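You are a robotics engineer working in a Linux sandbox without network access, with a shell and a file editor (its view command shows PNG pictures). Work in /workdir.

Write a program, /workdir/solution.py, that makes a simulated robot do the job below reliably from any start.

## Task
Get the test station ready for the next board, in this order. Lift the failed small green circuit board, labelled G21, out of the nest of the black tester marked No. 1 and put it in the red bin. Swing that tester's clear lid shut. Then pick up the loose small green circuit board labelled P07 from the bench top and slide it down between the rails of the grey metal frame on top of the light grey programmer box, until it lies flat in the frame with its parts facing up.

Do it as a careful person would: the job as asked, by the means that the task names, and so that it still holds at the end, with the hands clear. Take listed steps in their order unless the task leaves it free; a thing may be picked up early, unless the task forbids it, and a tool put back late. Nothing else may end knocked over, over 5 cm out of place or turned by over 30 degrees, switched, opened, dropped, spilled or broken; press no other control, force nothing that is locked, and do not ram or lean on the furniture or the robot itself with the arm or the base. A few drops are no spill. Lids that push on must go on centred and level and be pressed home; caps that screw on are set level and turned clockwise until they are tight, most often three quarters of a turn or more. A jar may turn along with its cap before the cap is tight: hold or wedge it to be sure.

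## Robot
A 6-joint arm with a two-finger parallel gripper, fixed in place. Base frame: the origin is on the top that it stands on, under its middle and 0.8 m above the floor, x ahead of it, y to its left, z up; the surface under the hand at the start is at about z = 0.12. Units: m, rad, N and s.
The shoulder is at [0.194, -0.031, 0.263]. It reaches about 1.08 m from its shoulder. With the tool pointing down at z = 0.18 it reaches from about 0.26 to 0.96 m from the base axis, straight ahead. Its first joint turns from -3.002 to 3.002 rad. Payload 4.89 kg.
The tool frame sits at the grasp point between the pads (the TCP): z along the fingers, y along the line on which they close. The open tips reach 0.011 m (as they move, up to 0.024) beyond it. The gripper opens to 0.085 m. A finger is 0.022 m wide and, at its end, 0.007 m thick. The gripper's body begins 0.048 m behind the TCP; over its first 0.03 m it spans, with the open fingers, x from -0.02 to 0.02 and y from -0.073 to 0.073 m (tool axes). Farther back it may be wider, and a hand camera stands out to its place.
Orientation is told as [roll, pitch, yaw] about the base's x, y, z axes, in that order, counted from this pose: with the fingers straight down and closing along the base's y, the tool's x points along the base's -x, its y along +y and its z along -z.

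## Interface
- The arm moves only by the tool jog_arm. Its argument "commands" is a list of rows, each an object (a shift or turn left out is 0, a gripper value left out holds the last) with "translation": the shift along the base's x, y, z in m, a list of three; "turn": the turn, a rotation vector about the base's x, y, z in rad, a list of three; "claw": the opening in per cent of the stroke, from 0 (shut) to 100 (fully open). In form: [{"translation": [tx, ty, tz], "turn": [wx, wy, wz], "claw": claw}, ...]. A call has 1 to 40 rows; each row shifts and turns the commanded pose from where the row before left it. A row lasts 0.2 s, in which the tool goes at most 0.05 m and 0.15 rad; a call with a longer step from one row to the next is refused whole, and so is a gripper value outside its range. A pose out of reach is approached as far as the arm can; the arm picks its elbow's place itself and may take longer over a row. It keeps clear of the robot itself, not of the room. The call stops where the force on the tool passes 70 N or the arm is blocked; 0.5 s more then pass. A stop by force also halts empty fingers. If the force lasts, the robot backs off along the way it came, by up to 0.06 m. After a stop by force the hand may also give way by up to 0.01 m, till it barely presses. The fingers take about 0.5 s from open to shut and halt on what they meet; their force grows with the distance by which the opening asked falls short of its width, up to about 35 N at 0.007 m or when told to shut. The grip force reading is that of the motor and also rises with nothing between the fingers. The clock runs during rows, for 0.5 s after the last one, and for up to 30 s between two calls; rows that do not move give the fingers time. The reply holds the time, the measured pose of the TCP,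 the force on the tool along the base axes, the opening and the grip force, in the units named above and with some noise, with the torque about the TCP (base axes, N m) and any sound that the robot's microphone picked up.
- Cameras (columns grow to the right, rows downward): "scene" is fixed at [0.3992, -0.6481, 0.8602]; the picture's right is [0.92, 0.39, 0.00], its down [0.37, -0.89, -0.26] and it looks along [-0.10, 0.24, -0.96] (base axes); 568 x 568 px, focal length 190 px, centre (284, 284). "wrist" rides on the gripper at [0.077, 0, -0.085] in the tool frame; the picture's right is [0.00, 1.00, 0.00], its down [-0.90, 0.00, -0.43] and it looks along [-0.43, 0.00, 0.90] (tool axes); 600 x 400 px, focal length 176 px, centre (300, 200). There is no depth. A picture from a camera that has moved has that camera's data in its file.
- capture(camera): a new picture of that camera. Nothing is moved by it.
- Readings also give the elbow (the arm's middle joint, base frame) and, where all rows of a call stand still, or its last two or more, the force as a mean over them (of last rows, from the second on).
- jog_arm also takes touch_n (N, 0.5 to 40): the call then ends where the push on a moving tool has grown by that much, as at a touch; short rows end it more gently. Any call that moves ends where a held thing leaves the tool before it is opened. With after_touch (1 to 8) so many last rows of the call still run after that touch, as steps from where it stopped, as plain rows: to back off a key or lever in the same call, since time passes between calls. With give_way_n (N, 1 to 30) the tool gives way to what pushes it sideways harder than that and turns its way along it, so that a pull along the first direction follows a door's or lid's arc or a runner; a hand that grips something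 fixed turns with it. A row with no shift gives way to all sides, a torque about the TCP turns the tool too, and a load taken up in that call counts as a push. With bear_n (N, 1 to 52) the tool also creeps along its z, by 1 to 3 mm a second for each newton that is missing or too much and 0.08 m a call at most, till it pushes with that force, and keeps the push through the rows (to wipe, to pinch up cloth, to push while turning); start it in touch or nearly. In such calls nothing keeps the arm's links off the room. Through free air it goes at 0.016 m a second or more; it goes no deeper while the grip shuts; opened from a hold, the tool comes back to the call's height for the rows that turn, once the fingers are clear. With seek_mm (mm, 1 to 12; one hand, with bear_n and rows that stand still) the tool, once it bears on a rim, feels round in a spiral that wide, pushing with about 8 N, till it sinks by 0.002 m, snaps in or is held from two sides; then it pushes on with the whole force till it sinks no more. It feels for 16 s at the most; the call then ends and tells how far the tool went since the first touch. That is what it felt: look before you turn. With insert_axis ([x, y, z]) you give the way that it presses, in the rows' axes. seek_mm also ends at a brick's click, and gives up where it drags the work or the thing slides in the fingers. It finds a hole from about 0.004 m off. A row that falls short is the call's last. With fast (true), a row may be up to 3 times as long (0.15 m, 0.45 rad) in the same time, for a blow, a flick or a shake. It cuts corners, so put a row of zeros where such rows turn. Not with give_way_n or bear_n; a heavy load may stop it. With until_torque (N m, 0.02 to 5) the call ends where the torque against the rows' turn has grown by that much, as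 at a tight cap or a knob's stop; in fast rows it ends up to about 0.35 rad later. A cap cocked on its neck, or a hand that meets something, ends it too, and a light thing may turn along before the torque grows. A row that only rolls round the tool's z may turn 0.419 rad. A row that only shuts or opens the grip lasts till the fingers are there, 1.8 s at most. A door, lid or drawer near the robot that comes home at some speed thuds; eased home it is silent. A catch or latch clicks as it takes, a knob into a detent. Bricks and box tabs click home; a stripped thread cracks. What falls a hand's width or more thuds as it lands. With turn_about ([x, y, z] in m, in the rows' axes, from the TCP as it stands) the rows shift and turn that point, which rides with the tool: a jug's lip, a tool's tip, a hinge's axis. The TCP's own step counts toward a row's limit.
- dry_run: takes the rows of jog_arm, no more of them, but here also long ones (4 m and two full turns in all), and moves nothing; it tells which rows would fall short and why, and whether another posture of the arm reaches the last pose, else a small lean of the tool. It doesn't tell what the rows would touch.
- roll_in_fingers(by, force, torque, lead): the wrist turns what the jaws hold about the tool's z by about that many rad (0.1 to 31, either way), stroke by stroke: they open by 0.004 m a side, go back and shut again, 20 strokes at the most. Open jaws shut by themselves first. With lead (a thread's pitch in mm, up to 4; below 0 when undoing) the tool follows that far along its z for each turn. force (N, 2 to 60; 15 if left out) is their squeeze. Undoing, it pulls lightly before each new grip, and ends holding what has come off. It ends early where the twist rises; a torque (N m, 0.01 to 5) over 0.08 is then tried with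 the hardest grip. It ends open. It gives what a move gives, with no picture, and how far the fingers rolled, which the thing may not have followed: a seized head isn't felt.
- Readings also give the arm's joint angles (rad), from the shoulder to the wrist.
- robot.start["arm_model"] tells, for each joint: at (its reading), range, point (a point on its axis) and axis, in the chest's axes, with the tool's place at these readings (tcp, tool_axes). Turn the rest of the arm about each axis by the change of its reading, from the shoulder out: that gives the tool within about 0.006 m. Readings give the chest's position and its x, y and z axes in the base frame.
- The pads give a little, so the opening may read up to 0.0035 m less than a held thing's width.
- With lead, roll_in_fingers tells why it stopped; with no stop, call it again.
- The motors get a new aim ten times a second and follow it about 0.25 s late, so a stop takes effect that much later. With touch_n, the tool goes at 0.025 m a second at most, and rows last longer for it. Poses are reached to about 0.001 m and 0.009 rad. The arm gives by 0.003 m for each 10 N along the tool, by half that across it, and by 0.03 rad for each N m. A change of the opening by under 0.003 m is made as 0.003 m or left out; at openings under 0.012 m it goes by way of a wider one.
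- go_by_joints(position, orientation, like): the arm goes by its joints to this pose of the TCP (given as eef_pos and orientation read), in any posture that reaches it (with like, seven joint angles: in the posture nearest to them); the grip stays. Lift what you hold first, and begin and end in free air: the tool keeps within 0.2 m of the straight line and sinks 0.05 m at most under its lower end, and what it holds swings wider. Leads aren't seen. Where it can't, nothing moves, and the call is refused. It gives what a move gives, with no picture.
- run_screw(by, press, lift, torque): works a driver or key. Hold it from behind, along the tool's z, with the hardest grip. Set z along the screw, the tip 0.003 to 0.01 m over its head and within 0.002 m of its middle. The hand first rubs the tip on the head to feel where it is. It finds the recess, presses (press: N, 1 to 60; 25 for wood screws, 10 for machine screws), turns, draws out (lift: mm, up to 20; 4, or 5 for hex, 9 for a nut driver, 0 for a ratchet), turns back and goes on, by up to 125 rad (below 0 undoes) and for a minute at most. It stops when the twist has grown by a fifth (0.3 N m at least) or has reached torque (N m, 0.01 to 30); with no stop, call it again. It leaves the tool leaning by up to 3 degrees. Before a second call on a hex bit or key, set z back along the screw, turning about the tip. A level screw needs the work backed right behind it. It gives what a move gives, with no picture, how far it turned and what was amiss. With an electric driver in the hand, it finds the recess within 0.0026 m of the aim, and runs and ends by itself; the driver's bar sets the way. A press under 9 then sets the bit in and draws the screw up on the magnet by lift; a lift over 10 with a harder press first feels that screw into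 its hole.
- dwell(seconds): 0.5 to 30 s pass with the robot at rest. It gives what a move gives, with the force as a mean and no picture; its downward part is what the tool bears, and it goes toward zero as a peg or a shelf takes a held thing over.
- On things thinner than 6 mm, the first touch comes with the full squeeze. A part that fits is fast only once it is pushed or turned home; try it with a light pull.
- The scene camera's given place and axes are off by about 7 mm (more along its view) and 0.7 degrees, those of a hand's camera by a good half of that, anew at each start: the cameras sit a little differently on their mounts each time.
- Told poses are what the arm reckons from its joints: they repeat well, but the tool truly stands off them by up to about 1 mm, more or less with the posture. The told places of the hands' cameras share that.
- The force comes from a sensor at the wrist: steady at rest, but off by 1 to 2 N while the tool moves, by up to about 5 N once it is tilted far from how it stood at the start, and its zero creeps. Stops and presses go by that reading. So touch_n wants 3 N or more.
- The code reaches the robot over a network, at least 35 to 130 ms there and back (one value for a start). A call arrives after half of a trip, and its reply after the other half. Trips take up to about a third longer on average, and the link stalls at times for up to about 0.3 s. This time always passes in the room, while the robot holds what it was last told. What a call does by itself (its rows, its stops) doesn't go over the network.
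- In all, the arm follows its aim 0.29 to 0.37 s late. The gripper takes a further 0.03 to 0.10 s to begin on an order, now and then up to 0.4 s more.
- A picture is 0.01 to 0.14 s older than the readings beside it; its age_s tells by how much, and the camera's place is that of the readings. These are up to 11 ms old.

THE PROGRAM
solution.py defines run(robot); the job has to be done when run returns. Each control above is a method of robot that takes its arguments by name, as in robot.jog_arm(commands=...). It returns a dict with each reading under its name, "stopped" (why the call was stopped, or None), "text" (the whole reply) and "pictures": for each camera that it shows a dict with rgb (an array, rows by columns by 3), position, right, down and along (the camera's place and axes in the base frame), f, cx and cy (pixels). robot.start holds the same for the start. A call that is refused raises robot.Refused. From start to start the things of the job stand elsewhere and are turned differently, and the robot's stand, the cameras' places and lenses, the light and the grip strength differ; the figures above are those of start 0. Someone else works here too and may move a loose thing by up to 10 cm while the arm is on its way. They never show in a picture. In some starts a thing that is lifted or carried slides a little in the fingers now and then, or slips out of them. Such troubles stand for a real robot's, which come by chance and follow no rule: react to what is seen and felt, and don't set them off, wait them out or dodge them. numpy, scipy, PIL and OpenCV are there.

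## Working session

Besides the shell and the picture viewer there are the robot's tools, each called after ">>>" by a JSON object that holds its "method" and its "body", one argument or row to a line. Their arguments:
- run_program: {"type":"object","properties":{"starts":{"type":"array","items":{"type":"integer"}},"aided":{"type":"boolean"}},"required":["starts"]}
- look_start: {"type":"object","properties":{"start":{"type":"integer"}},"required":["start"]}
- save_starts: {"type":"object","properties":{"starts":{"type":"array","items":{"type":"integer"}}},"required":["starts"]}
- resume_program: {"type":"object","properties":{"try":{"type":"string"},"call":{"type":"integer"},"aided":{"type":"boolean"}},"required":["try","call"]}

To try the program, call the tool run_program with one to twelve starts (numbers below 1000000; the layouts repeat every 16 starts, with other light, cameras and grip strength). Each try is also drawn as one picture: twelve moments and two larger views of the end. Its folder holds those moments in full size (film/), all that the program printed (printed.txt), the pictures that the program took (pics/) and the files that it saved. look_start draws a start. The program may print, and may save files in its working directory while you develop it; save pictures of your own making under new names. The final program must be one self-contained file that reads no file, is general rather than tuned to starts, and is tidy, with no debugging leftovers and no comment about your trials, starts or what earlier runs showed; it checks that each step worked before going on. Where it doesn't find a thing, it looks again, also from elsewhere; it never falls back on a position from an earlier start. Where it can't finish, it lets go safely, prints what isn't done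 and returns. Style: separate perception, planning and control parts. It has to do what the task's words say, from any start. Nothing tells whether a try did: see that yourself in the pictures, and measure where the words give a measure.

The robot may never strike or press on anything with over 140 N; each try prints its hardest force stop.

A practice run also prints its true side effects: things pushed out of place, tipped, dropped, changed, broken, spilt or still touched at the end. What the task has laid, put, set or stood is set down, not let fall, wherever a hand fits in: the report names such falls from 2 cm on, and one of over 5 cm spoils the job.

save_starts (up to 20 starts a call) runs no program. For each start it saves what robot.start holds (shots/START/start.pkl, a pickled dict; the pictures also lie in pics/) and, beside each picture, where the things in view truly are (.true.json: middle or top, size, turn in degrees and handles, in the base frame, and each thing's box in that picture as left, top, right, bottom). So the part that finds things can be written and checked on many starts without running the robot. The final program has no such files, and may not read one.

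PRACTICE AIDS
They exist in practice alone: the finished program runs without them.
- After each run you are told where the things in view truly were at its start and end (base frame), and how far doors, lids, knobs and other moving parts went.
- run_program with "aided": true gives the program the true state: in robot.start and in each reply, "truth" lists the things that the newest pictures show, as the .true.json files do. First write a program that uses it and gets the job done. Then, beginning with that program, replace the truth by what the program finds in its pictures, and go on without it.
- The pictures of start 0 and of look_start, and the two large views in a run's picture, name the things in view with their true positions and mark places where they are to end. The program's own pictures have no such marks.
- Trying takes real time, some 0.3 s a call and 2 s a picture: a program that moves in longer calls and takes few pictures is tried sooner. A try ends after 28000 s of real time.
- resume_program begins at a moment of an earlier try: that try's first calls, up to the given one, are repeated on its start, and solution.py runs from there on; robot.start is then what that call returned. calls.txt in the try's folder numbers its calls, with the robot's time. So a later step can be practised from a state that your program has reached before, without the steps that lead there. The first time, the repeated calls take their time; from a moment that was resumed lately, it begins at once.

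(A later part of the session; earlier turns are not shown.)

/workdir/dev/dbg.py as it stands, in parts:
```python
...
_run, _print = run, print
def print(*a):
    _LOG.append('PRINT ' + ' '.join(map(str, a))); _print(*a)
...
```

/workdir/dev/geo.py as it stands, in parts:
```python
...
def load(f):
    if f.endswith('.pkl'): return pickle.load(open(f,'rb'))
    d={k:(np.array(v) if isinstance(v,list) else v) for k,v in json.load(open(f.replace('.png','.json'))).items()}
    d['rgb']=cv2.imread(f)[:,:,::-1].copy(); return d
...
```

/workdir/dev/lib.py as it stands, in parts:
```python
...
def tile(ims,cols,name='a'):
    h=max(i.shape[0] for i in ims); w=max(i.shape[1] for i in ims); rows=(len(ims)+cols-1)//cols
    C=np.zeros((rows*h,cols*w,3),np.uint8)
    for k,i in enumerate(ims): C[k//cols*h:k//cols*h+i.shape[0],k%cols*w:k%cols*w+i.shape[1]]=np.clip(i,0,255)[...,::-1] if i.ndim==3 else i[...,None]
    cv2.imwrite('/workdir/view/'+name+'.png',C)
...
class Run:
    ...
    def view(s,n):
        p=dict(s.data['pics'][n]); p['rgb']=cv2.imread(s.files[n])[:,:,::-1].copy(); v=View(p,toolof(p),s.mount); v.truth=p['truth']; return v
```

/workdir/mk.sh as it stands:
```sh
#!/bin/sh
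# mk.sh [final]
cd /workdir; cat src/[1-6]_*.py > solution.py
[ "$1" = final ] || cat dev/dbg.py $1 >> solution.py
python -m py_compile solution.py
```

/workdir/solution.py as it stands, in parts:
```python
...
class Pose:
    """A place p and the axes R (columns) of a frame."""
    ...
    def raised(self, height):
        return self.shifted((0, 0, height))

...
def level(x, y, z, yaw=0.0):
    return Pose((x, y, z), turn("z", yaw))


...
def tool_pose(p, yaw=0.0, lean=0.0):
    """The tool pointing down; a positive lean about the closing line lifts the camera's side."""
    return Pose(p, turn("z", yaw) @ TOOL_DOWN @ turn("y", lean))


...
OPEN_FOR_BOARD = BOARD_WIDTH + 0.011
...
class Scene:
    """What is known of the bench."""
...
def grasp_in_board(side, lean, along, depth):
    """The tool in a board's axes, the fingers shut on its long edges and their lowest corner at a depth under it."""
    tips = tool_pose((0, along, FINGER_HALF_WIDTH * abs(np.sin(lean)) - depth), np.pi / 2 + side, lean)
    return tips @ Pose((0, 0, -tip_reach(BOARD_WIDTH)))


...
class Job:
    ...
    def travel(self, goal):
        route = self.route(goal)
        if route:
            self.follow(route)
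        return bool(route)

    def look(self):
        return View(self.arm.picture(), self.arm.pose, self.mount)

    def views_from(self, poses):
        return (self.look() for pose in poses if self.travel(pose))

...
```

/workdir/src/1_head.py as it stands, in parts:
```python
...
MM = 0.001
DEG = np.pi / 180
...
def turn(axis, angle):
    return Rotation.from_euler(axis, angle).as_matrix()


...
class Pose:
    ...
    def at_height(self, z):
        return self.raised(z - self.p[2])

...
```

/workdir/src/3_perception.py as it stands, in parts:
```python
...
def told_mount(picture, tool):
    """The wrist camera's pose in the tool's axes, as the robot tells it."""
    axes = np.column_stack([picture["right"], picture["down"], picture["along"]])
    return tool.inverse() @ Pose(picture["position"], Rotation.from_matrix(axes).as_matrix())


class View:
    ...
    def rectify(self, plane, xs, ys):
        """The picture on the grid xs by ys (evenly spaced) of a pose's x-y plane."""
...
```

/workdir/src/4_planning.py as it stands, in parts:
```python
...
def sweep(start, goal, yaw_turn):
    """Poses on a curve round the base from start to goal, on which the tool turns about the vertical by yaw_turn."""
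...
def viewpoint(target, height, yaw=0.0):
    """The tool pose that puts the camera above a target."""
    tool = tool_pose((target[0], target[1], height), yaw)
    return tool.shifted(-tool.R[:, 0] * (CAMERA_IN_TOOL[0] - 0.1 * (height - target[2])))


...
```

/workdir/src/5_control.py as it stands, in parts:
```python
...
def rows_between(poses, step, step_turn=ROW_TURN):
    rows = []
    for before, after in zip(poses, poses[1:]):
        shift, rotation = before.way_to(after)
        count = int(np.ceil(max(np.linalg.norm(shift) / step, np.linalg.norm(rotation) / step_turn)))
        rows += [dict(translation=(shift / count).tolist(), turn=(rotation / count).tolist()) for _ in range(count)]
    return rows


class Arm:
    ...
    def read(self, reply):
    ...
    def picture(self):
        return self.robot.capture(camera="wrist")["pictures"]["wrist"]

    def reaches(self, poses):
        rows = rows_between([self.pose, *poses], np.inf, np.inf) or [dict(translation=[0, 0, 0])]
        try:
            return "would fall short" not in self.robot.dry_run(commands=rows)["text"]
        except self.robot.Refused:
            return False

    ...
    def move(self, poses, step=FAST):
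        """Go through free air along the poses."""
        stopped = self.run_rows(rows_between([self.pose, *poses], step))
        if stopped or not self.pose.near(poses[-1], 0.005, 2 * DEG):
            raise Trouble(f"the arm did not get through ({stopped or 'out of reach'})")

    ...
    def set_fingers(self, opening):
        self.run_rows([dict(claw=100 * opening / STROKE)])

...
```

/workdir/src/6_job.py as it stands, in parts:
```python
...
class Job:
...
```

```bash
cd /workdir && cat src/6_job.py; cat dev/dbg.py; cat dev/lib.py; cat dev/x1.py
```

```text
# ---------------------------------------------------------------------------------------------------------------------
# The job
# ---------------------------------------------------------------------------------------------------------------------

FAILED, NEXT = "G21", "P07"
ATTEMPTS = 5
STATION_VIEWS = [(0.27, -0.50), (0.15, -0.50), (0.38, -0.35), (0.45, -0.10)]
BENCH_VIEWS = [(0.46, -0.04), (0.46, 0.14), (0.44, -0.22), (0.56, 0.0), (0.36, 0.0)]
CALIBRATION_VIEWS = [((0.05, 0.09, 0.30), 0), ((0.01, 0, 0.26), 0), ((-0.06, 0.02, 0.28), -179), ((0, -0.02, 0.30), -90)]
TESTER_FROM_PROGRAMMER = level(-0.137, -0.266, 0)
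OVER_PROGRAMMER = np.array([-0.09, 0.06, 0.255])   # boards are carried low over its flat top


class Job:
    def __init__(self, robot):
        self.arm = Arm(robot)
        self.scene = Scene()
        self.mount = told_mount(robot.start["pictures"]["wrist"], self.arm.pose)
        self.last_known = {}

    # Moving and looking

    def body(self):
        return body_points(max(self.arm.opening, OPEN_FOR_BOARD), self.arm.held)

    def route(self, goal, then=()):
        """A way to the goal that the arm can follow and go on from through further poses; None if there is none."""
        routes = plan_routes(self.scene, self.arm.pose, goal, self.body())
        return next((route for route in routes if self.arm.reaches([*route, *then])), None)

    def follow(self, route):
        self.arm.move(route, GENTLE * 2 if self.arm.held else FAST)

    def travel(self, goal):
        route = self.route(goal)
        if route:
            self.follow(route)
        return bool(route)

    def look(self):
        return View(self.arm.picture(), self.arm.pose, self.mount)

    def views_from(self, poses):
        return (self.look() for pose in poses if self.travel(pose))

    def views_of(self, target, rise):
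        """Pictures from above a target, with the tool turned as it is and then other ways."""
        yaws = self.arm.pose.yaw + np.array([0, 90, -90, 180]) * DEG
        poses = [viewpoint(target, max(target[2] + rise, 0.26), yaw) for yaw in yaws]
        return self.views_from(pose for pose in poses
                               if not crowding(pose) and self.scene.clearance(pose, self.body()) > 0.02)

    def back_off(self):
        """Get the hand up and away from whatever it is at."""
        if not self.arm.held and self.arm.opening < OPEN_FOR_BOARD - 0.012:
            self.arm.set_fingers(self.arm.opening + 0.012)
        self.arm.move([self.arm.pose.at_height(max(self.arm.pose.p[2] + 0.02, 0.28))], GENTLE)

    # Finding the things

    def survey(self):
        self.find_programmer()
        self.find_bin()
        self.find_tester()

    def find_programmer(self):
        """Find the programmer, and calibrate the wrist camera on its screws."""
        for view in self.views_from(tool_pose((x, y, 0.45)) for x, y in STATION_VIEWS):
            likeness, guess = search(view, PROGRAMMER, level(*view.camera.p[:2], 0), 0.25)
            if likeness < 0.5:
                continue
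            self.scene.programmer = guess
            poses = [guess @ tool_pose(place, yaw * DEG) for place, yaw in CALIBRATION_VIEWS]
            sightings = [seen for close in self.views_from(poses) if (seen := sight_programmer(close, guess))]
            if len(sightings) >= 3:
                self.mount, self.scene.programmer = calibrate(sightings, self.mount, guess)
                return
            self.scene.programmer = None
        raise Trouble("the programmer was not found")

    def find_tester(self):
        guess = self.scene.programmer @ TESTER_FROM_PROGRAMMER
        poses = [guess @ tool_pose((x, y, z), yaw * DEG)
                 for x, y, z, yaw in ((0, -0.02, 0.33, -90), (0.02, 0, 0.35, 0), (0, 0.02, 0.40, -90))]
        for view in self.views_from(poses):
            _, pose = search(view, TESTER, guess, 0.06, span=12 * DEG, step=2 * DEG)
            seen = sight(view, TESTER, pose, ON_A_TOP, least=4)
            if seen:
                self.scene.tester = seen.pose
                self.last_known[FAILED] = seen.pose @ NEST
                return
        raise Trouble("tester No. 1 was not found")

    def find_bin(self):
        for view in self.views_from(tool_pose((x, y, 0.40)) for x, y in BENCH_VIEWS):
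            rough = find_bin(view)
            if rough:
                self.scene.bin = rough
                for close in self.views_of(rough.p, 0.34):
                    self.scene.bin = find_bin(close) or rough
                    break
                return
        raise Trouble("the red bin was not found")

    def note_bin(self, view, rows=HAND_FROM_ROW):
        """Check the bin's place in a picture; tells whether it has been moved."""
        known = self.scene.bin
        self.scene.bin = find_bin(view, rows, known)
        return not self.scene.bin.near(known, 0.008, 4 * DEG)

    def board_in(self, view, name):
        """The pose of the named board in a picture, or None."""
        places = [self.scene.first_hit(view.camera.p, view.on_plane(spot, 0)) for spot in green_spots(view)]
        for place in ([self.last_known[name].p] if name in self.last_known else []) + places:
            board = view.shows(place) and sight_board(view, self.scene.lying(place), 0.04)
            if board and read_label(view, board, (FAILED, NEXT)) == name:
                self.last_known[name] = board
                return board
        return None

    def find_board(self, name):
        """Look for a board from here, then where it was last, then all over the bench and the station."""
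        def views():
            yield self.look()
            if name in self.last_known:
                yield from islice(self.views_of(self.last_known[name].p, 0.14), 2)
            yield from self.views_from(tool_pose((x, y, 0.32)) for x, y in BENCH_VIEWS + STATION_VIEWS[:2])

        for view in views():
            board = self.board_in(view, name)
            if board:
                return board
        raise Trouble(f"board {name} was not found")

    def note_held(self):
        """Measure how the board sits in the fingers; returns the picture."""
        view = self.look()
        board = sight_held_board(view, self.arm.pose @ self.arm.held)
        if not board:
            raise Trouble("the board was not seen in the fingers")
        self.arm.held = self.arm.pose.inverse() @ board
        return view

    # Handling boards

    def pick(self, name, board):
        """Take a board by its long edges and lift it clear."""
        arm = self.arm
        in_nest = board.near(self.scene.tester @ NEST, 0.008, 8 * DEG)
        grasps = plan_grasps(self.scene, board, -12 * DEG if name == FAILED else 0, 0.004 if in_nest else 0)
        arm.set_fingers(OPEN_FOR_BOARD)
        for grasp in grasps[:15]:
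            route = self.route((board @ grasp).raised(0.06), then=[board @ grasp])
            if route:
                break
        else:
            raise Trouble(f"there is no room to take board {name}")
        self.follow(route[:-1])
        if not in_nest and self.note_bin(self.look()):
            raise Trouble("the bin has been moved")
        for height in (0.06, 0.02):
            arm.move([(board @ grasp).raised(height)], GENTLE)
            seen = sight_board(self.look(), self.scene.lying(board.p, board.yaw), 0.015, span=12 * DEG)
            if not seen:
                raise Trouble(f"board {name} has been moved")
            board = self.last_known[name] = seen
        tool = board @ grasp
        arm.move([tool.raised(0.012)], GENTLE)
        closing = tip_reach(BOARD_WIDTH) - tip_reach(OPEN_FOR_BOARD)
        if in_nest:
            short = arm.feel(tool)
        else:
            short = arm.feel(tool.raised(-closing - 0.003)) - 0.003
            arm.move([arm.pose.raised(closing + 0.0004)])
        if short > 0.003:
            raise Trouble(f"the fingers did not get down beside board {name}")
        arm.set_fingers(SHUT_ON_BOARD)
        if not arm.grips(BOARD_WIDTH):
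            raise Trouble(f"the fingers missed board {name}")
        arm.held = arm.pose.inverse() @ board
        arm.move([arm.pose.raised(0.03)], 2 * CREEP)
        self.note_held()

    def carry_over_programmer(self, axes):
        if not self.travel(Pose(self.scene.programmer.apply(OVER_PROGRAMMER), axes)):
            raise Trouble("there is no way over the programmer")

    def put_in_bin(self):
        arm, scene = self.arm, self.scene
        if scene.tester.local(arm.pose.p)[1] < 0.2:
            self.carry_over_programmer(arm.pose.R)
        for _ in range(ATTEMPTS):
            planned_for = arm.held
            for spot in islice(plan_bin_poses(scene, arm.held), 25):
                tool = scene.bin @ spot
                route = self.route(tool.raised(BIN_HEIGHT + 0.03), then=[tool])
                if route:
                    break
            else:
                raise Trouble("the hand does not get into the bin")
            self.follow(route)
            view = self.note_held()
            board_from_row = view.project((arm.pose @ arm.held).apply(BOARD_CORNERS))[:, 1].min()
            bin_moved = self.note_bin(view, int(min(board_from_row - 4, HAND_FROM_ROW)))
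            if not bin_moved and arm.held.near(planned_for, 0.004, 5 * DEG):
                break
        if arm.feel(tool, 2 * CREEP, force=4) > 0.015:
            raise Trouble("the hand touched the bin on the way in")
        self.last_known[FAILED] = level(*(arm.pose @ arm.held).p[:2], BIN_FLOOR, (arm.pose @ arm.held).yaw)
        arm.let_go(OPEN_FOR_BOARD)
        arm.move([arm.pose.raised(BIN_HEIGHT + 0.03)], GENTLE)

    def put_in_frame(self):
        arm, scene = self.arm, self.scene

        def over_seat(height):
            """The tool with the board level over the frame and the fingertips at a height over the rails."""
            tool = scene.programmer @ SEAT @ arm.held.inverse()
            return tool.raised(RAIL_TOP + height - tool.apply(hand_points(BOARD_WIDTH))[:, 2].min())

        if not self.travel(over_seat(0.025)):
            raise Trouble("there is no way to the frame")
        for _ in range(ATTEMPTS):
            self.note_held()
            arm.move([over_seat(0.006)], 2 * CREEP)
            short = arm.feel(over_seat(-0.002))
            self.note_held()
            off = (scene.programmer @ SEAT).inverse() @ arm.pose @ arm.held
            if short < 0.005 and np.hypot(*off.p[:2]) < 0.0008 and abs(off.yaw) < 0.7 * DEG and off.tilt < 4 * DEG:
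                break
            arm.move([arm.pose.raised(0.008)], 2 * CREEP)
        else:
            raise Trouble("the board could not be lined up with the frame")
        self.last_known[NEXT] = scene.programmer @ SEAT
        arm.let_go(BOARD_WIDTH + 0.007)
        arm.move([arm.pose.raised(0.05)], GENTLE)

    def deliver(self, name, put, arrived):
        """Fetch a board and put it away, until it is seen to have arrived."""
        for _ in range(ATTEMPTS + 2):
            try:
                if not self.arm.held:
                    board = self.find_board(name)
                    if arrived(board):
                        return
                    self.pick(name, board)
                put()
            except Trouble as trouble:
                print(f"{name}: {trouble}")
                self.back_off()
        if self.arm.held or not arrived(self.find_board(name)):
            raise Trouble(f"board {name} could not be put away")

    # The three steps

    def reject_failed_board(self):
        self.deliver(FAILED, self.put_in_bin, lambda board: self.scene.in_bin(board.p))

    def take_handle(self, lid_angle):
        arm, tool = self.arm, handle_pose(self.scene, lid_angle)
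        before = tool @ Pose((0, 0, -0.08))
        arm.set_fingers(0.024)
        if not self.travel(before):
            raise Trouble("the lid's handle is out of reach")
        if arm.feel(tool, 2 * CREEP, force=5) < 0.004:
            arm.set_fingers(0)
            if arm.grips(HANDLE_THICKNESS):
                return True
        self.leave_handle()
        return False

    def leave_handle(self):
        self.arm.set_fingers(0.026)
        self.arm.move([self.arm.pose @ Pose((0, 0, -0.08))], GENTLE)

    def swing_and_latch(self, lid_angle):
        """Lead the lid down by its handle and press it home; tells whether the catch has taken."""
        arm, scene = self.arm, self.scene
        arm.guide([handle_pose(scene, angle) for angle in np.linspace(lid_angle, 3 * DEG, 32)])
        clicks = arm.clicks
        for angle in np.arange(3, -7, -0.75) * DEG:
            arm.guide([handle_pose(scene, angle), handle_pose(scene, angle - 0.75 * DEG)])
            if arm.clicks > clicks or arm.force[2] > 48:
                break
        home = arm.pose.p[2] < handle_pose(scene, 0.7 * DEG).p[2]
        arm.guide([arm.pose, arm.pose.raised(0.8 * GIVE * max(arm.force[2], 0))])
        return arm.clicks > clicks or home

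    def shut_lid(self):
        for lid_angle in (LID_OPEN, LID_OPEN, 3 * DEG, LID_OPEN, 3 * DEG):
            if self.take_handle(lid_angle):
                try:
                    self.scene.lid_shut = self.swing_and_latch(lid_angle)
                except Trouble as trouble:
                    print(f"lid: {trouble}")
                self.leave_handle()
                if self.scene.lid_shut:
                    return
        raise Trouble("the lid did not latch")

    def seated(self, board):
        off = (self.scene.programmer @ SEAT).inverse() @ board
        return abs(off.p[:2]).max() < 0.003 and abs(off.p[2]) < 0.002 and abs(off.yaw) < 4 * DEG and off.tilt < 4 * DEG

    def load_programmer(self):
        self.travel(tool_pose((*BENCH_VIEWS[2], 0.32)))
        self.deliver(NEXT, self.put_in_frame, self.seated)

    def finish(self):
        """Set down whatever is still held and take the hand clear."""
        arm = self.arm
        if arm.held:
            board = arm.pose @ arm.held
            arm.feel(arm.pose.raised(self.scene.height_at(board.p) - board.p[2] - 0.003), 2 * CREEP)
            arm.let_go(OPEN_FOR_BOARD)
        arm.move([arm.pose.at_height(max(arm.pose.p[2], 0.38))])


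def run(robot):
    job = Job(robot)
    to_do = [(job.survey, "find the station"), (job.reject_failed_board, f"put board {FAILED} in the red bin"),
             (job.shut_lid, "shut the tester's lid"), (job.load_programmer, f"put board {NEXT} in the programmer")]
    try:
        while to_do:
            to_do[0][0]()
            to_do.pop(0)
        print("The job is done.")
    except (Trouble, robot.Refused) as trouble:
        print(f"Stopped: {trouble}. Not done: {'; '.join(words for _, words in to_do)}.")
    try:
        job.finish()
    except (Trouble, robot.Refused) as trouble:
        print(f"The hand could not be taken clear: {trouble}.")


# ==== development wrapper ====
import functools as _ft, time as _time, sys as _sys
_LOG = []; _PICS = {}; _JOB = []
import pickle as _pk
def _sp(v):
    if isinstance(v, Pose): return '<%.4f %.4f %.4f yaw %.1f tilt %.1f>' % (*v.p, v.yaw / DEG, v.tilt / DEG)
    if isinstance(v, Sighting): return 'S%d%s' % (len(v.points), _sp(v.pose))
    if isinstance(v, View): return 'view'
    if isinstance(v, np.ndarray): return np.array2string(v, precision=4, suppress_small=True) if v.size < 10 else 'arr'
    if isinstance(v, (float, np.floating)): return '%.4f' % v
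    if isinstance(v, (list, tuple)): return '[' + ', '.join(_sp(x) for x in v[-2:]) + ']' + (str(len(v)) if len(v) > 2 else '')
    return str(v)[:40] if not callable(v) and not isinstance(v, (Job, Arm, Scene, Drawing)) else '.'
def _trace(owner, name):
    f = owner[name] if isinstance(owner, dict) else getattr(owner, name)
    @_ft.wraps(f)
    def g(*a, **k):
        try: r = f(*a, **k)
        except Trouble as e:
            _LOG.append(f'{name} RAISED {e}'); raise
        _LOG.append(f'{name}({", ".join(_sp(x) for x in a if _sp(x) not in (".", "view"))}) -> {_sp(r)}'); return r
    if isinstance(owner, dict): owner[name] = g
    else: setattr(owner, name, g)
for _n in ('calibrate', 'sight_programmer', 'sight_board', 'sight_held_board', 'find_bin', 'read_label'): _trace(globals(), _n)
for _n in ('find_tester', 'pick', 'put_in_bin', 'put_in_frame', 'take_handle', 'swing_and_latch', 'seated', 'find_board'): _trace(Job, _n)
_trace(Arm, 'feel')
class _Spy:
    def __init__(s, r): s._r = r; s.start = r.start; s.Refused = r.Refused; s.n = 0; s.pics = 0; s.last = r.start
    def __getattr__(s, name):
        f = getattr(s._r, name)
        def g(**k):
            rep = f(**k); s.n += 1
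            if name == 'capture': _PICS[s.n] = dict(rep['pictures'][k['camera']], eef=s.last['eef_pos'], ori=s.last['orientation'], truth=rep.get('truth'))
            if 'eef_pos' in rep: s.last = rep
            if name == 'dry_run':
                if 'would fall short' in rep['text']: _LOG.append(f'  #{s.n} dry n={len(k["commands"])} ' + rep['text'].replace('\n', ' ')[:110])
            elif name == 'capture':
                s.pics += 1
                _LOG.append(f'  #{s.n} pic ' + ' '.join('%s %s %s %s' % (t['name'][:1], t['centre'], t.get('yaw'), t.get('tilt') or '') for t in rep.get('truth') or [] if t['name'] in ('circuit board', 'reject bin') and t['centre'][2] < 0.41))
            else:
                _LOG.append(f'  #{s.n} t={rep["time"]:.1f} n={len(k.get("commands", []))} {rep["eef_pos"]} {[round(x / DEG) for x in rep["orientation"]]} F{rep["force"]} op {rep["opening"]} ' + (rep['stopped'] or '')[:150] + ' '.join(l for l in rep['text'].split('\n') if 'heard' in l))
            return rep
        return g
_init = Job.__init__
def _keep(s, r): _JOB.append(s); _init(s, r)
Job.__init__ = _keep
_run, _print = run, print
def print(*a):
    _LOG.append('PRINT ' + ' '.join(map(str, a))); _print(*a)
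def run(robot):
    try: _run(_Spy(robot))
    finally:
        open('log.txt', 'w').write('\n'.join(_LOG) + '\n')
        j = _JOB[0]; pr = lambda P: P and (P.p, P.R)
        for p in _PICS.values(): p.pop('rgb')
        _pk.dump(dict(pics=_PICS, mount=pr(j.mount), programmer=pr(j.scene.programmer), tester=pr(j.scene.tester), bin=pr(j.scene.bin)), open('data.pkl', 'wb'))
import sys,pickle,time,json,glob,re
exec(''.join(open(f).read() for f in sorted(glob.glob('/workdir/src/[1-6]_*.py'))))
np.set_printoptions(precision=4,suppress=True,linewidth=200)
def sp(P): return P and f'<{P.p} yaw {P.yaw/DEG:.1f} tilt {P.tilt/DEG:.1f}>'
def loadpic(f):
    if f.endswith('.pkl'): return pickle.load(open(f,'rb'))
    d=json.load(open(f.replace('.png','.json'))); d['rgb']=cv2.imread(f)[:,:,::-1].copy(); return d
def tile(ims,cols,name='a'):
    h=max(i.shape[0] for i in ims); w=max(i.shape[1] for i in ims); rows=(len(ims)+cols-1)//cols
    C=np.zeros((rows*h,cols*w,3),np.uint8)
    for k,i in enumerate(ims): C[k//cols*h:k//cols*h+i.shape[0],k%cols*w:k%cols*w+i.shape[1]]=np.clip(i,0,255)[...,::-1] if i.ndim==3 else i[...,None]
    cv2.imwrite('/workdir/view/'+name+'.png',C)
def toolof(p): return Pose(p['eef'],Rotation.from_euler('xyz',p['ori']).as_matrix()@TOOL_DOWN)
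class Run:
    def __init__(s,d):
        s.d=f'/workdir/runs/{d}/'; s.data=pickle.load(open(s.d+'data.pkl','rb')); P=lambda k:s.data[k] and Pose(*s.data[k])
        s.mount=P('mount'); s.scene=Scene(P('programmer'),P('tester'),P('bin')); s.ids=list(s.data['pics'])
        s.files=dict(zip(s.ids,[f for f in sorted(glob.glob(s.d+'pics/*_wrist.png')) if '/000_' not in f]))
    def view(s,n):
        p=dict(s.data['pics'][n]); p['rgb']=cv2.imread(s.files[n])[:,:,::-1].copy(); v=View(p,toolof(p),s.mount); v.truth=p['truth']; return v
def _run(robot):
    j = Job(robot); a = j.arm
    _print(robot.start['joint angles'])
    for dy in (30, 45, 90):
        way = [p.at_height(0.28) for p in sweep(a.pose, viewpoint([0.114, -0.728, 0.142], 0.28, a.pose.yaw + dy * DEG), dy * DEG)]
        _print(dy, robot.dry_run(commands=rows_between([a.pose, *way], np.inf, np.inf))['text'])
    _print(robot.jog_arm(commands=rows_between([a.pose, *way], FAST))['text'])
```

```bash
cd /workdir && python - <<'E'
import re
p='src/6_job.py'; s=open(p).read()
s=s.replace('told_mount(robot.start["pictures"]["wrist"], self.arm.pose)','told_mount(self.arm.picture(), self.arm.pose)')
open(p,'w').write(s)
E
./mk.sh dev/x1.py; ls runs; cat runs/012_start4/log.txt | sed -n 60,130p | cut -c1-220
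```

```text
002_start1
003_start0
004_start0
005_start0
006_start3
007_start3
008_start3
009_start0
009_start1
009_start5
009_start6
010_start0
011_start0
012_start1
012_start2
012_start3
012_start4
012_start5
012_start6
013_start4
find_board RAISED the arm did not get through (out of reach)
PRINT G21: the arm did not get through (out of reach)
  #50 t=72.6 n=2 [0.1239, -0.6855, 0.3017] [0, 0, 80] F[-0.3, 0.8, -0.1] op 0.0616 
  #51 pic c [0.382, -0.103, 0.005] -2.0 174 r [0.308, 0.098, 0.063] 86.0  c [0.37, -0.241, 0.005] 180.0 
sight_board(<0.1141 -0.7278 0.1420 yaw -0.0 tilt 0.0>, 0.0400) -> None
sight_board(<-0.0951 -0.7730 0.1210 yaw -0.0 tilt 0.0>, 0.0400) -> None
  #53 t=74.5 n=3 [0.1256, -0.6654, 0.2827] [0, 0, 80] F[0.0, 0.8, 0.2] op 0.0612 
  #54 pic c [0.382, -0.103, 0.005] -2.0 174 r [0.308, 0.098, 0.063] 86.0  c [0.37, -0.241, 0.005] 180.0 
sight_board(<0.1141 -0.7278 0.1420 yaw -0.0 tilt 0.0>, 0.0400) -> None
sight_board(<-0.0962 -0.7733 0.1210 yaw -0.0 tilt 0.0>, 0.0400) -> None
  #56 t=76.2 n=14 [0.1259, -0.6664, 0.2823] [0, 0, 80] F[0.2, 0.4, 0.5] op 0.0612 
find_board RAISED the arm did not get through (out of reach)
PRINT G21: the arm did not get through (out of reach)
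  #57 t=77.4 n=2 [0.1259, -0.6664, 0.3023] [0, 0, 80] F[-0.3, 1.1, 0.0] op 0.0616 
  #58 pic c [0.382, -0.103, 0.005] -2.0 174 r [0.308, 0.098, 0.063] 86.0  c [0.37, -0.241, 0.005] 180.0 
sight_board(<0.1141 -0.7278 0.1420 yaw -0.0 tilt 0.0>, 0.0400) -> None
sight_board(<-0.0954 -0.7730 0.1210 yaw -0.0 tilt 0.0>, 0.0400) -> None
  #60 t=79.3 n=3 [0.1258, -0.6654, 0.2818] [0, 0, 80] F[-0.2, 0.6, 0.2] op 0.0612 
  #61 pic c [0.382, -0.103, 0.005] -2.0 174 r [0.308, 0.098, 0.063] 86.0  c [0.37, -0.241, 0.005] 180.0 
sight_board(<0.1141 -0.7278 0.1420 yaw -0.0 tilt 0.0>, 0.0400) -> None
sight_board(<-0.0956 -0.7728 0.1210 yaw -0.0 tilt 0.0>, 0.0400) -> None
  #63 t=81.1 n=14 [0.1266, -0.6657, 0.2824] [0, 0, 80] F[0.1, 1.1, 0.0] op 0.0612 
find_board RAISED the arm did not get through (out of reach)
PRINT G21: the arm did not get through (out of reach)
  #64 t=82.2 n=2 [0.1269, -0.6657, 0.3018] [0, 0, 80] F[-1.0, 0.6, 0.4] op 0.0616 
  #65 pic c [0.382, -0.103, 0.005] -2.0 174 r [0.308, 0.098, 0.063] 86.0  c [0.37, -0.241, 0.005] 180.0 
sight_board(<0.1141 -0.7278 0.1420 yaw -0.0 tilt 0.0>, 0.0400) -> None
sight_board(<-0.0955 -0.7732 0.1210 yaw -0.0 tilt 0.0>, 0.0400) -> None
  #67 t=84.0 n=3 [0.1254, -0.6659, 0.2827] [0, 0, 80] F[-0.8, 0.6, 0.3] op 0.0612 
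  #68 pic c [0.382, -0.103, 0.005] -2.0 174 r [0.308, 0.098, 0.063] 86.0  c [0.37, -0.241, 0.005] 180.0 
sight_board(<0.1141 -0.7278 0.1420 yaw -0.0 tilt 0.0>, 0.0400) -> None
sight_board(<-0.0961 -0.7731 0.1210 yaw -0.0 tilt 0.0>, 0.0400) -> None
  #70 t=85.5 n=13 [0.1254, -0.666, 0.2827] [0, 0, 80] F[-0.8, 1.0, 0.1] op 0.0612 
find_board RAISED the arm did not get through (out of reach)
PRINT G21: the arm did not get through (out of reach)
  #71 t=86.7 n=2 [0.1253, -0.6663, 0.3022] [0, 0, 80] F[-0.4, 0.4, 0.1] op 0.0616 
  #72 pic c [0.382, -0.103, 0.005] -2.0 174 r [0.308, 0.098, 0.063] 86.0  c [0.37, -0.241, 0.005] 180.0 
sight_board(<0.1141 -0.7278 0.1420 yaw -0.0 tilt 0.0>, 0.0400) -> None
sight_board(<-0.0954 -0.7733 0.1210 yaw -0.0 tilt 0.0>, 0.0400) -> None
  #74 t=88.5 n=3 [0.1259, -0.6656, 0.2822] [0, 0, 80] F[-0.6, 0.5, 0.5] op 0.0612 
  #75 pic c [0.382, -0.103, 0.005] -2.0 174 r [0.308, 0.098, 0.063] 86.0  c [0.37, -0.241, 0.005] 180.0 
sight_board(<0.1141 -0.7278 0.1420 yaw -0.0 tilt 0.0>, 0.0400) -> None
sight_board(<-0.0961 -0.7730 0.1210 yaw -0.0 tilt 0.0>, 0.0400) -> None
  #77 t=90.1 n=13 [0.1268, -0.6662, 0.2822] [0, 0, 80] F[-0.6, 1.3, 0.1] op 0.0612 
find_board RAISED the arm did not get through (out of reach)
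PRINT G21: the arm did not get through (out of reach)
  #78 t=91.2 n=2 [0.1264, -0.6664, 0.302] [0, 0, 80] F[-0.6, 0.3, -0.2] op 0.0616 
  #79 pic c [0.382, -0.103, 0.005] -2.0 174 r [0.308, 0.098, 0.063] 86.0  c [0.37, -0.241, 0.005] 180.0 
sight_board(<0.1141 -0.7278 0.1420 yaw -0.0 tilt 0.0>, 0.0400) -> None
sight_board(<-0.0964 -0.7730 0.1210 yaw -0.0 tilt 0.0>, 0.0400) -> None
  #81 t=92.9 n=2 [0.1254, -0.6658, 0.2824] [0, 0, 80] F[0.0, 0.1, 0.7] op 0.0612 
  #82 pic c [0.382, -0.103, 0.005] -2.0 174 r [0.308, 0.098, 0.063] 86.0  c [0.37, -0.241, 0.005] 180.0 
sight_board(<0.1141 -0.7278 0.1420 yaw -0.0 tilt 0.0>, 0.0400) -> None
sight_board(<-0.0966 -0.7735 0.1210 yaw -0.0 tilt 0.0>, 0.0400) -> None
  #84 t=94.7 n=14 [0.1265, -0.6659, 0.2822] [0, 0, 80] F[0.2, 0.1, 0.4] op 0.0612 
find_board RAISED the arm did not get through (out of reach)
PRINT G21: the arm did not get through (out of reach)
  #85 t=95.8 n=2 [0.1263, -0.6661, 0.3019] [0, 0, 80] F[-0.7, 0.6, 0.6] op 0.0616 
  #86 pic c [0.382, -0.103, 0.005] -2.0 174 r [0.308, 0.098, 0.063] 86.0  c [0.37, -0.241, 0.005] 180.0 
sight_board(<0.1141 -0.7278 0.1420 yaw -0.0 tilt 0.0>, 0.0400) -> None
sight_board(<-0.0953 -0.7733 0.1210 yaw -0.0 tilt 0.0>, 0.0400) -> None
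  #88 t=97.7 n=3 [0.1255, -0.6658, 0.2823] [0, 0, 80] F[-1.0, 0.4, 0.5] op 0.0612 
  #89 pic c [0.382, -0.103, 0.005] -2.0 174 r [0.308, 0.098, 0.063] 86.0  c [0.37, -0.241, 0.005] 180.0 
sight_board(<0.1141 -0.7278 0.1420 yaw -0.0 tilt 0.0>, 0.0400) -> None
sight_board(<-0.0960 -0.7732 0.1210 yaw -0.0 tilt 0.0>, 0.0400) -> None
  #91 t=99.5 n=14 [0.1264, -0.6661, 0.2823] [0, 0, 80] F[-0.7, 0.6, 0.4] op 0.0612 
find_board RAISED the arm did not get through (out of reach)
PRINT Stopped: the arm did not get through (out of reach). Not done: put board G21 in the red bin; shut the tester's lid; put board P07 in the programmer.
  #92 t=100.8 n=3 [0.1264, -0.6662, 0.3798] [0, 0, 80] F[0.1, 1.1, 0.1] op 0.0616 
```

>>> {"method": "resume_program", "body": {
  "try": "012_start4",
  "call": 46
}}

```text
start 4: the program crashed; ended at 69 s after 2 calls; force stops 0; side effects: none; picture: runs/014_start4/film.png
truly, at the start (base frame, m): circuit board middle [0.114, -0.728, 0.147], turned 180.0 degrees; reject bin middle [0.308, 0.097, 0.063], turned 86.0 degrees; far tester lid middle [0.3, -0.727, 0.202], turned to 128.0 degrees (shut 0.0, open 128.0); circuit board middle [0.37, -0.241, 0.005], turned 180.0 degrees; programmer nest top [0.251, -0.462, 0.204], turned -90.0 degrees
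truly, at the end (base frame, m): circuit board middle [0.382, -0.103, 0.005], turned -2.0 degrees; reject bin middle [0.308, 0.098, 0.063], turned 86.0 degrees; far tester lid middle [0.3, -0.727, 0.202], turned to 128.0 degrees (shut 0.0, open 128.0); circuit board middle [0.37, -0.241, 0.005], turned 180.0 degrees; programmer nest top [0.251, -0.462, 0.204], turned -90.0 degrees; far tester probe nest middle [0.125, -0.716, 0.129], slid to -0.0 (shut 0.0, open 0.004); tray clamp pad middle [0.232, -0.901, 0.439], slid to -0.0 (shut 0.0, open 0.02); thing middle [0.4, -0.722, 0.045], turned -180.0 degrees
truly, parts that move: far tester lid turns from 0 (shut) to 128 (open) degrees: 128 at the start, 128 to 128 on the way, 128 at the end; far tester probe nest slides from 0 (shut) to 4 (open) mm: -0 at the start, -0 to -0 on the way, -0 at the end; far tester power switch turns from 0 (shut) to 90 (open) degrees: 90 at the start, 90 to 90 on the way, 90 at the end; tray clamp pad slides from 0 (shut) to 20 (open) mm: -0 at the start, -0 to -0 on the way, -0 at the end; far tester start button slides from 0 (shut) to 4 (open) mm: -0 at the start, -0 to -0 on the way, -0 at the end; far tester reset button slides from 0 (shut) to 4 (open) mm: -0 at the start, -0 to -0 on the way, -0 at the end
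[-1.62, 0.501, 0.0, 1.358, 1.859, 1.569, -2.346]
Traceback (most recent call last):
  File "solution.py", line 1113, in run
    try: _run(_Spy(robot))
         ~~~~^^^^^^^^^^^^^
  File "solution.py", line 1124, in _run
    _print(dy, robot.dry_run(commands=rows_between([a.pose, *way], np.inf, np.inf))['text'])
               ~~~~~~~~~~~~~^^^^^^^^^^^^^^^^^^^^^^^^^^^^^^^^^^^^^^^^^^^^^^^^^^^^^^^
  File "solution.py", line 1094, in g
    rep = f(**k); s.n += 1
Refused: the rows must be a list of 1 to 40 entries
```

```bash
cd /workdir && python - <<'E'
p='src/5_control.py'; s=open(p).read()
s=s.replace("rows = rows_between([self.pose, *poses], np.inf, np.inf) or [dict(translation=[0, 0, 0])]","rows = rows_between([self.pose, *poses], 1.0, np.pi)")
s=s.replace("count = int(np.ceil(max(np.linalg.norm(shift) / step, np.linalg.norm(rotation) / step_turn)))","count = int(np.ceil(max(np.linalg.norm(shift) / step, np.linalg.norm(rotation) / step_turn, 0.5)))")
open(p,'w').write(s)
E
cat > dev/x1.py <<'E'
def _run(robot):
    j = Job(robot); a = j.arm
    _print(robot.start['joint angles'])
    for dy in (30, 45, 90, -270):
        way = [p.at_height(0.28) for p in sweep(a.pose, viewpoint([0.114, -0.728, 0.142], 0.28, a.pose.yaw + dy * DEG), dy * DEG)]
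        t0=_time.time(); r = robot.dry_run(commands=rows_between([a.pose, *way], 1, 3))
        _print(dy, len(way), _time.time()-t0, r['text'], list(r))
E
./mk.sh dev/x1.py
```

```text
(no output)
```

>>> {"method": "resume_program", "body": {
  "try": "012_start4",
  "call": 46
}}

```text
start 4: the program ran to its end; ended at 69 s after 5 calls; force stops 0; side effects: none; picture: runs/015_start4/film.png
truly, at the start (base frame, m): circuit board middle [0.114, -0.728, 0.147], turned 180.0 degrees; reject bin middle [0.308, 0.097, 0.063], turned 86.0 degrees; far tester lid middle [0.3, -0.727, 0.202], turned to 128.0 degrees (shut 0.0, open 128.0); circuit board middle [0.37, -0.241, 0.005], turned 180.0 degrees; programmer nest top [0.251, -0.462, 0.204], turned -90.0 degrees
truly, at the end (base frame, m): circuit board middle [0.382, -0.103, 0.005], turned -2.0 degrees; reject bin middle [0.308, 0.098, 0.063], turned 86.0 degrees; far tester lid middle [0.3, -0.727, 0.202], turned to 128.0 degrees (shut 0.0, open 128.0); circuit board middle [0.37, -0.241, 0.005], turned 180.0 degrees; programmer nest top [0.251, -0.462, 0.204], turned -90.0 degrees; far tester probe nest middle [0.125, -0.716, 0.129], slid to -0.0 (shut 0.0, open 0.004); tray clamp pad middle [0.232, -0.901, 0.439], slid to -0.0 (shut 0.0, open 0.02); thing middle [0.4, -0.722, 0.045], turned -180.0 degrees
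truly, parts that move: far tester lid turns from 0 (shut) to 128 (open) degrees: 128 at the start, 128 to 128 on the way, 128 at the end; far tester probe nest slides from 0 (shut) to 4 (open) mm: -0 at the start, -0 to -0 on the way, -0 at the end; far tester power switch turns from 0 (shut) to 90 (open) degrees: 90 at the start, 90 to 90 on the way, 90 at the end; tray clamp pad slides from 0 (shut) to 20 (open) mm: -0 at the start, -0 to -0 on the way, -0 at the end; far tester start button slides from 0 (shut) to 4 (open) mm: -0 at the start, -0 to -0 on the way, -0 at the end; far tester reset button slides from 0 (shut) to 4 (open) mm: -0 at the start, -0 to -0 on the way, -0 at the end
[-1.62, 0.501, 0.0, 1.358, 1.859, 1.569, -2.346]
30 5 0.18152427673339844 every row is in reach ['stopped', 'text', 'every row is in reach', 'pictures']
45 7 0.13275551795959473 would fall short: row 7 (row 7: joint 6 at its end (1 is at the shoulder); short by 0.008 m and 0.122 rad; another posture of the arm reaches the last pose) ['stopped', 'text', 'would fall short', 'pictures']
90 13 0.1775209903717041 would fall short: row 7, 8, 9, 10, 11, 12, 13 (row 7: joint 6 at its end (1 is at the shoulder); short by 0.007 m and 0.122 rad; another posture of the arm reaches the last pose) ['stopped', 'text', 'would fall short', 'pictures']
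-270 31 0.19441914558410645 every row is in reach ['stopped', 'text', 'every row is in reach', 'pictures']
```

```bash
cd /workdir && python - <<'E'
p='src/5_control.py'; s=open(p).read()
s=s.replace('''return "would fall short" not in self.robot.dry_run(commands=rows)["text"]''','''return "every row is in reach" in self.robot.dry_run(commands=rows)["text"]''')
open(p,'w').write(s)
E
cat > dev/ctx.py <<'E'
# usage: ctx.py RUN > dev/ctx_out.py : code that restores the calibration of a run
import sys,pickle,numpy as np
d=pickle.load(open(f'/workdir/runs/{sys.argv[1]}/data.pkl','rb'))
P=lambda k: 'None' if d[k] is None else f'Pose({d[k][0].tolist()}, {d[k][1].tolist()})'
print(f'''def _job(robot):
    j = Job(robot); j.mount = {P('mount')}
    j.scene = Scene({P('programmer')}, {P('tester')}, {P('bin')})
    return j
''')
E
cat > x.sh <<'E'
#!/bin/sh
# x.sh RUN xN : experiment build with the calibration of RUN
cd /workdir; python dev/ctx.py $1 > dev/ctx_out.py; cat src/[1-6]_*.py dev/dbg.py dev/ctx_out.py dev/$2.py > solution.py; python -m py_compile solution.py
E
chmod +x x.sh
cat > dev/x2.py <<'E'
def _run(robot):
    j = _job(robot); a = j.arm
    a.set_fingers(OPEN_FOR_BOARD)
    for v in j.views_from([tool_pose((0.46,-0.04,0.32)), tool_pose((0.44,-0.22,0.32)), viewpoint((0.382,-0.103,0),0.26)]): pass
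    board = level(0.382,-0.103,0,-2*DEG)
    for side in (0, np.pi):
        g = board @ grasp_in_board(side,0,0,0)
        for h in (0.12,0.06,0.025):
            if j.travel(g.raised(h)): j.look()
        a.move([a.pose.raised(0.1)])
    for yaw in (0,):
        for h in (0.06,):
            if j.travel(viewpoint((0.382,-0.103,0),h,90*DEG)): j.look()
E
./x.sh 012_start4 x2
```

```text
(no output)
```

>>> {"method": "resume_program", "body": {
  "try": "012_start4",
  "call": 46,
  "aided": true
}}

```text
start 4: the program ran to its end; ended at 106 s after 38 calls; force stops 0; side effects: none; picture: runs/016_start4/film.png
truly, at the start (base frame, m): circuit board middle [0.114, -0.728, 0.147], turned 180.0 degrees; reject bin middle [0.308, 0.097, 0.063], turned 86.0 degrees; far tester lid middle [0.3, -0.727, 0.202], turned to 128.0 degrees (shut 0.0, open 128.0); circuit board middle [0.37, -0.241, 0.005], turned 180.0 degrees; programmer nest top [0.251, -0.462, 0.204], turned -90.0 degrees
truly, at the end (base frame, m): circuit board middle [0.382, -0.103, 0.005], turned -2.0 degrees; reject bin middle [0.308, 0.098, 0.063], turned 86.0 degrees; far tester lid middle [0.3, -0.727, 0.202], turned to 128.0 degrees (shut 0.0, open 128.0); circuit board middle [0.37, -0.241, 0.005], turned 180.0 degrees; programmer nest top [0.251, -0.462, 0.204], turned -90.0 degrees; thing middle [0.43, -0.322, 0.028], turned 180.0 degrees; thing middle [0.485, -0.322, 0.028], turned 180.0 degrees; marker pen middle [0.54, 0.339, 0.009], turned -100.0 degrees; near tester probe nest middle [0.315, 0.374, 0.129], slid to -0.0 (shut 0.0, open 0.004); near tester power switch middle [0.166, 0.327, 0.136], turned to 90.0 degrees (shut 0.0, open 90.0); near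 tester lid middle [0.49, 0.363, 0.202], turned to 128.0 degrees (shut 0.0, open 128.0)
truly, parts that move: far tester lid turns from 0 (shut) to 128 (open) degrees: 128 at the start, 128 to 128 on the way, 128 at the end; far tester probe nest slides from 0 (shut) to 4 (open) mm: -0 at the start, -0 to -0 on the way, -0 at the end; far tester power switch turns from 0 (shut) to 90 (open) degrees: 90 at the start, 90 to 90 on the way, 90 at the end; tray clamp pad slides from 0 (shut) to 20 (open) mm: -0 at the start, -0 to -0 on the way, -0 at the end; far tester start button slides from 0 (shut) to 4 (open) mm: -0 at the start, -0 to -0 on the way, -0 at the end; far tester reset button slides from 0 (shut) to 4 (open) mm: -0 at the start, -0 to -0 on the way, -0 at the end; near tester lid turns from 0 (shut) to 128 (open) degrees: 128 at the start, 128 to 128 on the way, 128 at the end; programmer power switch turns from 0 (shut) to 90 (open) degrees: 90 at the start, 90 to 90 on the way, 90 at the end
```

```bash
cd /workdir && cat runs/016_start4/log.txt | cut -c1-170 && python - <<'E'
exec(open('dev/lib.py').read())
R=Run('016_start4'); print(R.ids)
ims=[R.view(n).rgb for n in R.ids[1:]]
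tile([i[:260,100:500] for i in ims],4)
E
```

```text
  #1 pic c [0.382, -0.103, 0.005] -2.0 174 r [0.308, 0.098, 0.063] 86.0  c [0.37, -0.241, 0.005] 180.0 
  #2 t=70.0 n=1 [0.1611, -0.6865, 0.2818] [0, 0, 42] F[-1.2, 1.0, 0.4] op 0.0672 
  #4 t=75.9 n=25 [0.4598, -0.0394, 0.3203] [0, 0, 0] F[-0.6, 0.0, 0.7] op 0.0672 
  #5 pic c [0.382, -0.103, 0.005] -2.0 174 r [0.308, 0.098, 0.063] 86.0  c [0.37, -0.241, 0.005] 180.0 
  #7 t=78.3 n=7 [0.4401, -0.2202, 0.3198] [0, 0, 0] F[-0.4, 0.8, -0.4] op 0.0672 
  #8 pic c [0.382, -0.103, 0.005] -2.0 174 r [0.308, 0.098, 0.063] 86.0  c [0.37, -0.241, 0.005] 180.0 
  #10 t=80.4 n=6 [0.4331, -0.1027, 0.2597] [-1, 0, 0] F[0.3, 0.6, -0.3] op 0.0672 
  #11 pic c [0.382, -0.103, 0.005] -2.0 174 r [0.308, 0.098, 0.063] 86.0  c [0.37, -0.241, 0.005] 180.0 
  #13 t=84.4 n=15 [0.3817, -0.1029, 0.1405] [0, 0, 88] F[0.0, 0.5, 0.1] op 0.0672 
  #14 pic c [0.382, -0.103, 0.005] -2.0 174 r [0.308, 0.098, 0.063] 86.0  c [0.37, -0.241, 0.005] 180.0 
  #16 t=86.1 n=4 [0.3821, -0.1035, 0.0797] [0, 0, 88] F[-0.5, 1.0, 0.3] op 0.0672 
  #17 pic c [0.382, -0.103, 0.005] -2.0 174 r [0.308, 0.098, 0.063] 86.0  c [0.37, -0.241, 0.005] 180.0 
  #19 t=87.7 n=3 [0.3817, -0.1022, 0.0453] [0, 0, 88] F[-0.3, 0.5, -0.1] op 0.0672 
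  #20 pic c [0.382, -0.103, 0.005] -2.0 174 r [0.308, 0.098, 0.063] 86.0  c [0.37, -0.241, 0.005] 180.0 
  #21 t=89.1 n=3 [0.3825, -0.1026, 0.145] [0, 0, 88] F[-0.7, 1.3, -0.5] op 0.0672 
  #22 dry n=25 would fall short: row 8, 9, 10, 11, 12, 13, 14, 15, 16, 17, 18, 19, 20, 21, 22, 23, 24 (row 8: joint 6 at its 
  #23 dry n=25 would fall short: row 8, 9, 10, 11, 12, 13, 14, 15, 16, 17, 18, 19, 20, 21, 22, 23, 24, 25 (row 8: joint 6 at 
  #25 t=95.2 n=25 [0.3824, -0.1029, 0.1399] [0, 0, -92] F[-1.0, 0.1, -0.3] op 0.0672 
  #26 pic c [0.382, -0.103, 0.005] -2.0 174 r [0.308, 0.098, 0.063] 86.0  c [0.37, -0.241, 0.005] 180.0 
  #28 t=96.9 n=4 [0.3816, -0.1023, 0.0797] [0, 0, -92] F[0.2, 0.8, -0.5] op 0.0672 
  #29 pic c [0.382, -0.103, 0.005] -2.0 174 r [0.308, 0.098, 0.063] 86.0  c [0.37, -0.241, 0.005] 180.0 
  #31 t=98.5 n=3 [0.3822, -0.1036, 0.0452] [0, 0, -92] F[-0.4, 1.0, 0.6] op 0.0672 
  #32 pic c [0.382, -0.103, 0.005] -2.0 174 r [0.308, 0.098, 0.063] 86.0  c [0.37, -0.241, 0.005] 180.0 
  #33 t=99.9 n=3 [0.3818, -0.1032, 0.1448] [0, -1, -92] F[-0.2, -0.3, -0.2] op 0.0672 
  #34 dry n=25 would fall short: row 17, 18, 19, 20, 21, 22, 23, 24, 25 (row 17: joint 6 at its end (1 is at the shoulder); s
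  #35 dry n=25 would fall short: row 17, 18, 19, 20, 21, 22, 23, 24, 25 (row 17: joint 6 at its end (1 is at the shoulder); s
  #37 t=106.2 n=26 [0.3821, -0.0325, 0.0607] [0, 0, 90] F[0.8, 0.4, 0.2] op 0.0672 
  #38 pic c [0.382, -0.103, 0.005] -2.0 174 r [0.308, 0.098, 0.063] 86.0  c [0.37, -0.241, 0.005] 180.0 
[1, 5, 8, 11, 14, 17, 20, 26, 29, 32, 38]
```

View /workdir/view/a.png

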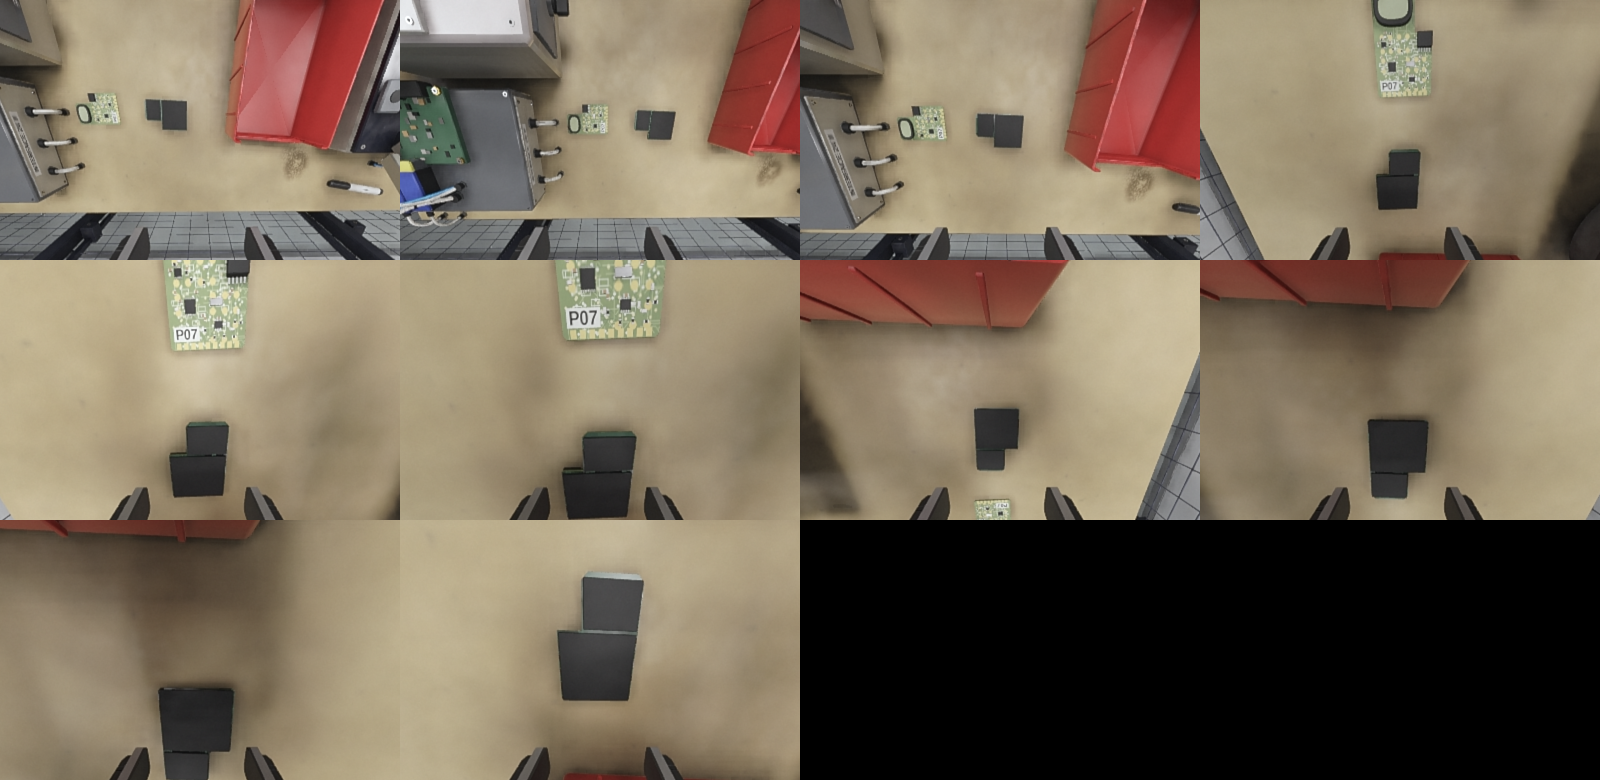

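```bash
cd /workdir && python - <<'E'
exec(open('dev/lib.py').read())
R=Run('016_start4')
B=level(0.382,-0.103,0,178*DEG)@Pose((0,0,0.0086),turn('x',6*DEG))
ims=[]
for n in (14,17,26,29,38):
    v=R.view(n); xs=np.arange(-40,40,0.25)*MM; ys=-np.arange(-55,55,0.25)*MM
    im=v.rectify(B,xs,ys)
    im=(255*(im/255)**0.7).astype(np.uint8).copy()
    for x in range(-30,31,10): cv2.line(im,(int((x+40)*4),0),(int((x+40)*4),12),(255,0,0))
    for y in range(-50,51,10): cv2.line(im,(0,int((55-y)*4)),(12,int((55-y)*4)),(255,0,0))
    ims.append(im)
    g=v.rectify(B,xs,ys).mean(axis=2); m=g<0.5*(np.median(g[200:300,120:200])+np.median(g[:20]))
    for y in (-30,-10,25,35):
        c=np.where(m[int((55-y)*4)])[0]; print(n,'y',y,'x',c.min()/4-40,c.max()/4-40,end=' | ')
    for x in (-20,0,20):
        c=np.where(m[:,int((x+40)*4)])[0]; print('x',x,'y',55-c.max()/4,55-c.min()/4,end=' | ')
    print()
tile(ims,5)
E
```

```text
14 y -30 x -27.75 28.25 | 14 y -10 x -30.5 27.5 | 14 y 25 x -10.25 27.75 | 14 y 35 x -9.75 28.25 | x -20 y -43.75 12.5 | x 0 y -43.25 41.5 | x 20 y -42.25 42.25 | 
17 y -30 x -30.0 28.25 | 17 y -10 x -33.0 27.25 | 17 y 25 x -10.5 27.5 | 17 y 35 x -10.0 27.5 | x -20 y -44.25 17.0 | x 0 y -43.25 42.5 | x 20 y -42.25 42.75 | 
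26 y -30 x -33.75 28.0 | 26 y -10 x -31.5 28.0 | 26 y 25 x -10.25 28.5 | 26 y 35 x -9.25 27.75 | x -20 y -45.75 9.5 | x 0 y -43.0 39.0 | x 20 y -42.75 38.75 | 
29 y -30 x -35.25 28.25 | 29 y -10 x -33.5 28.0 | 29 y 25 x -10.0 27.75 | 29 y 35 x -9.25 27.25 | x -20 y -48.5 9.25 | x 0 y -49.0 38.0 | x 20 y -48.25 37.5 | 
38 y -30 x -30.25 28.0 | 38 y -10 x -29.0 27.5 | 38 y 25 x -10.25 27.25 | 38 y 35 x -9.75 27.25 | x -20 y -43.5 9.75 | x 0 y -42.75 38.0 | x 20 y -42.75 37.5 | 
```

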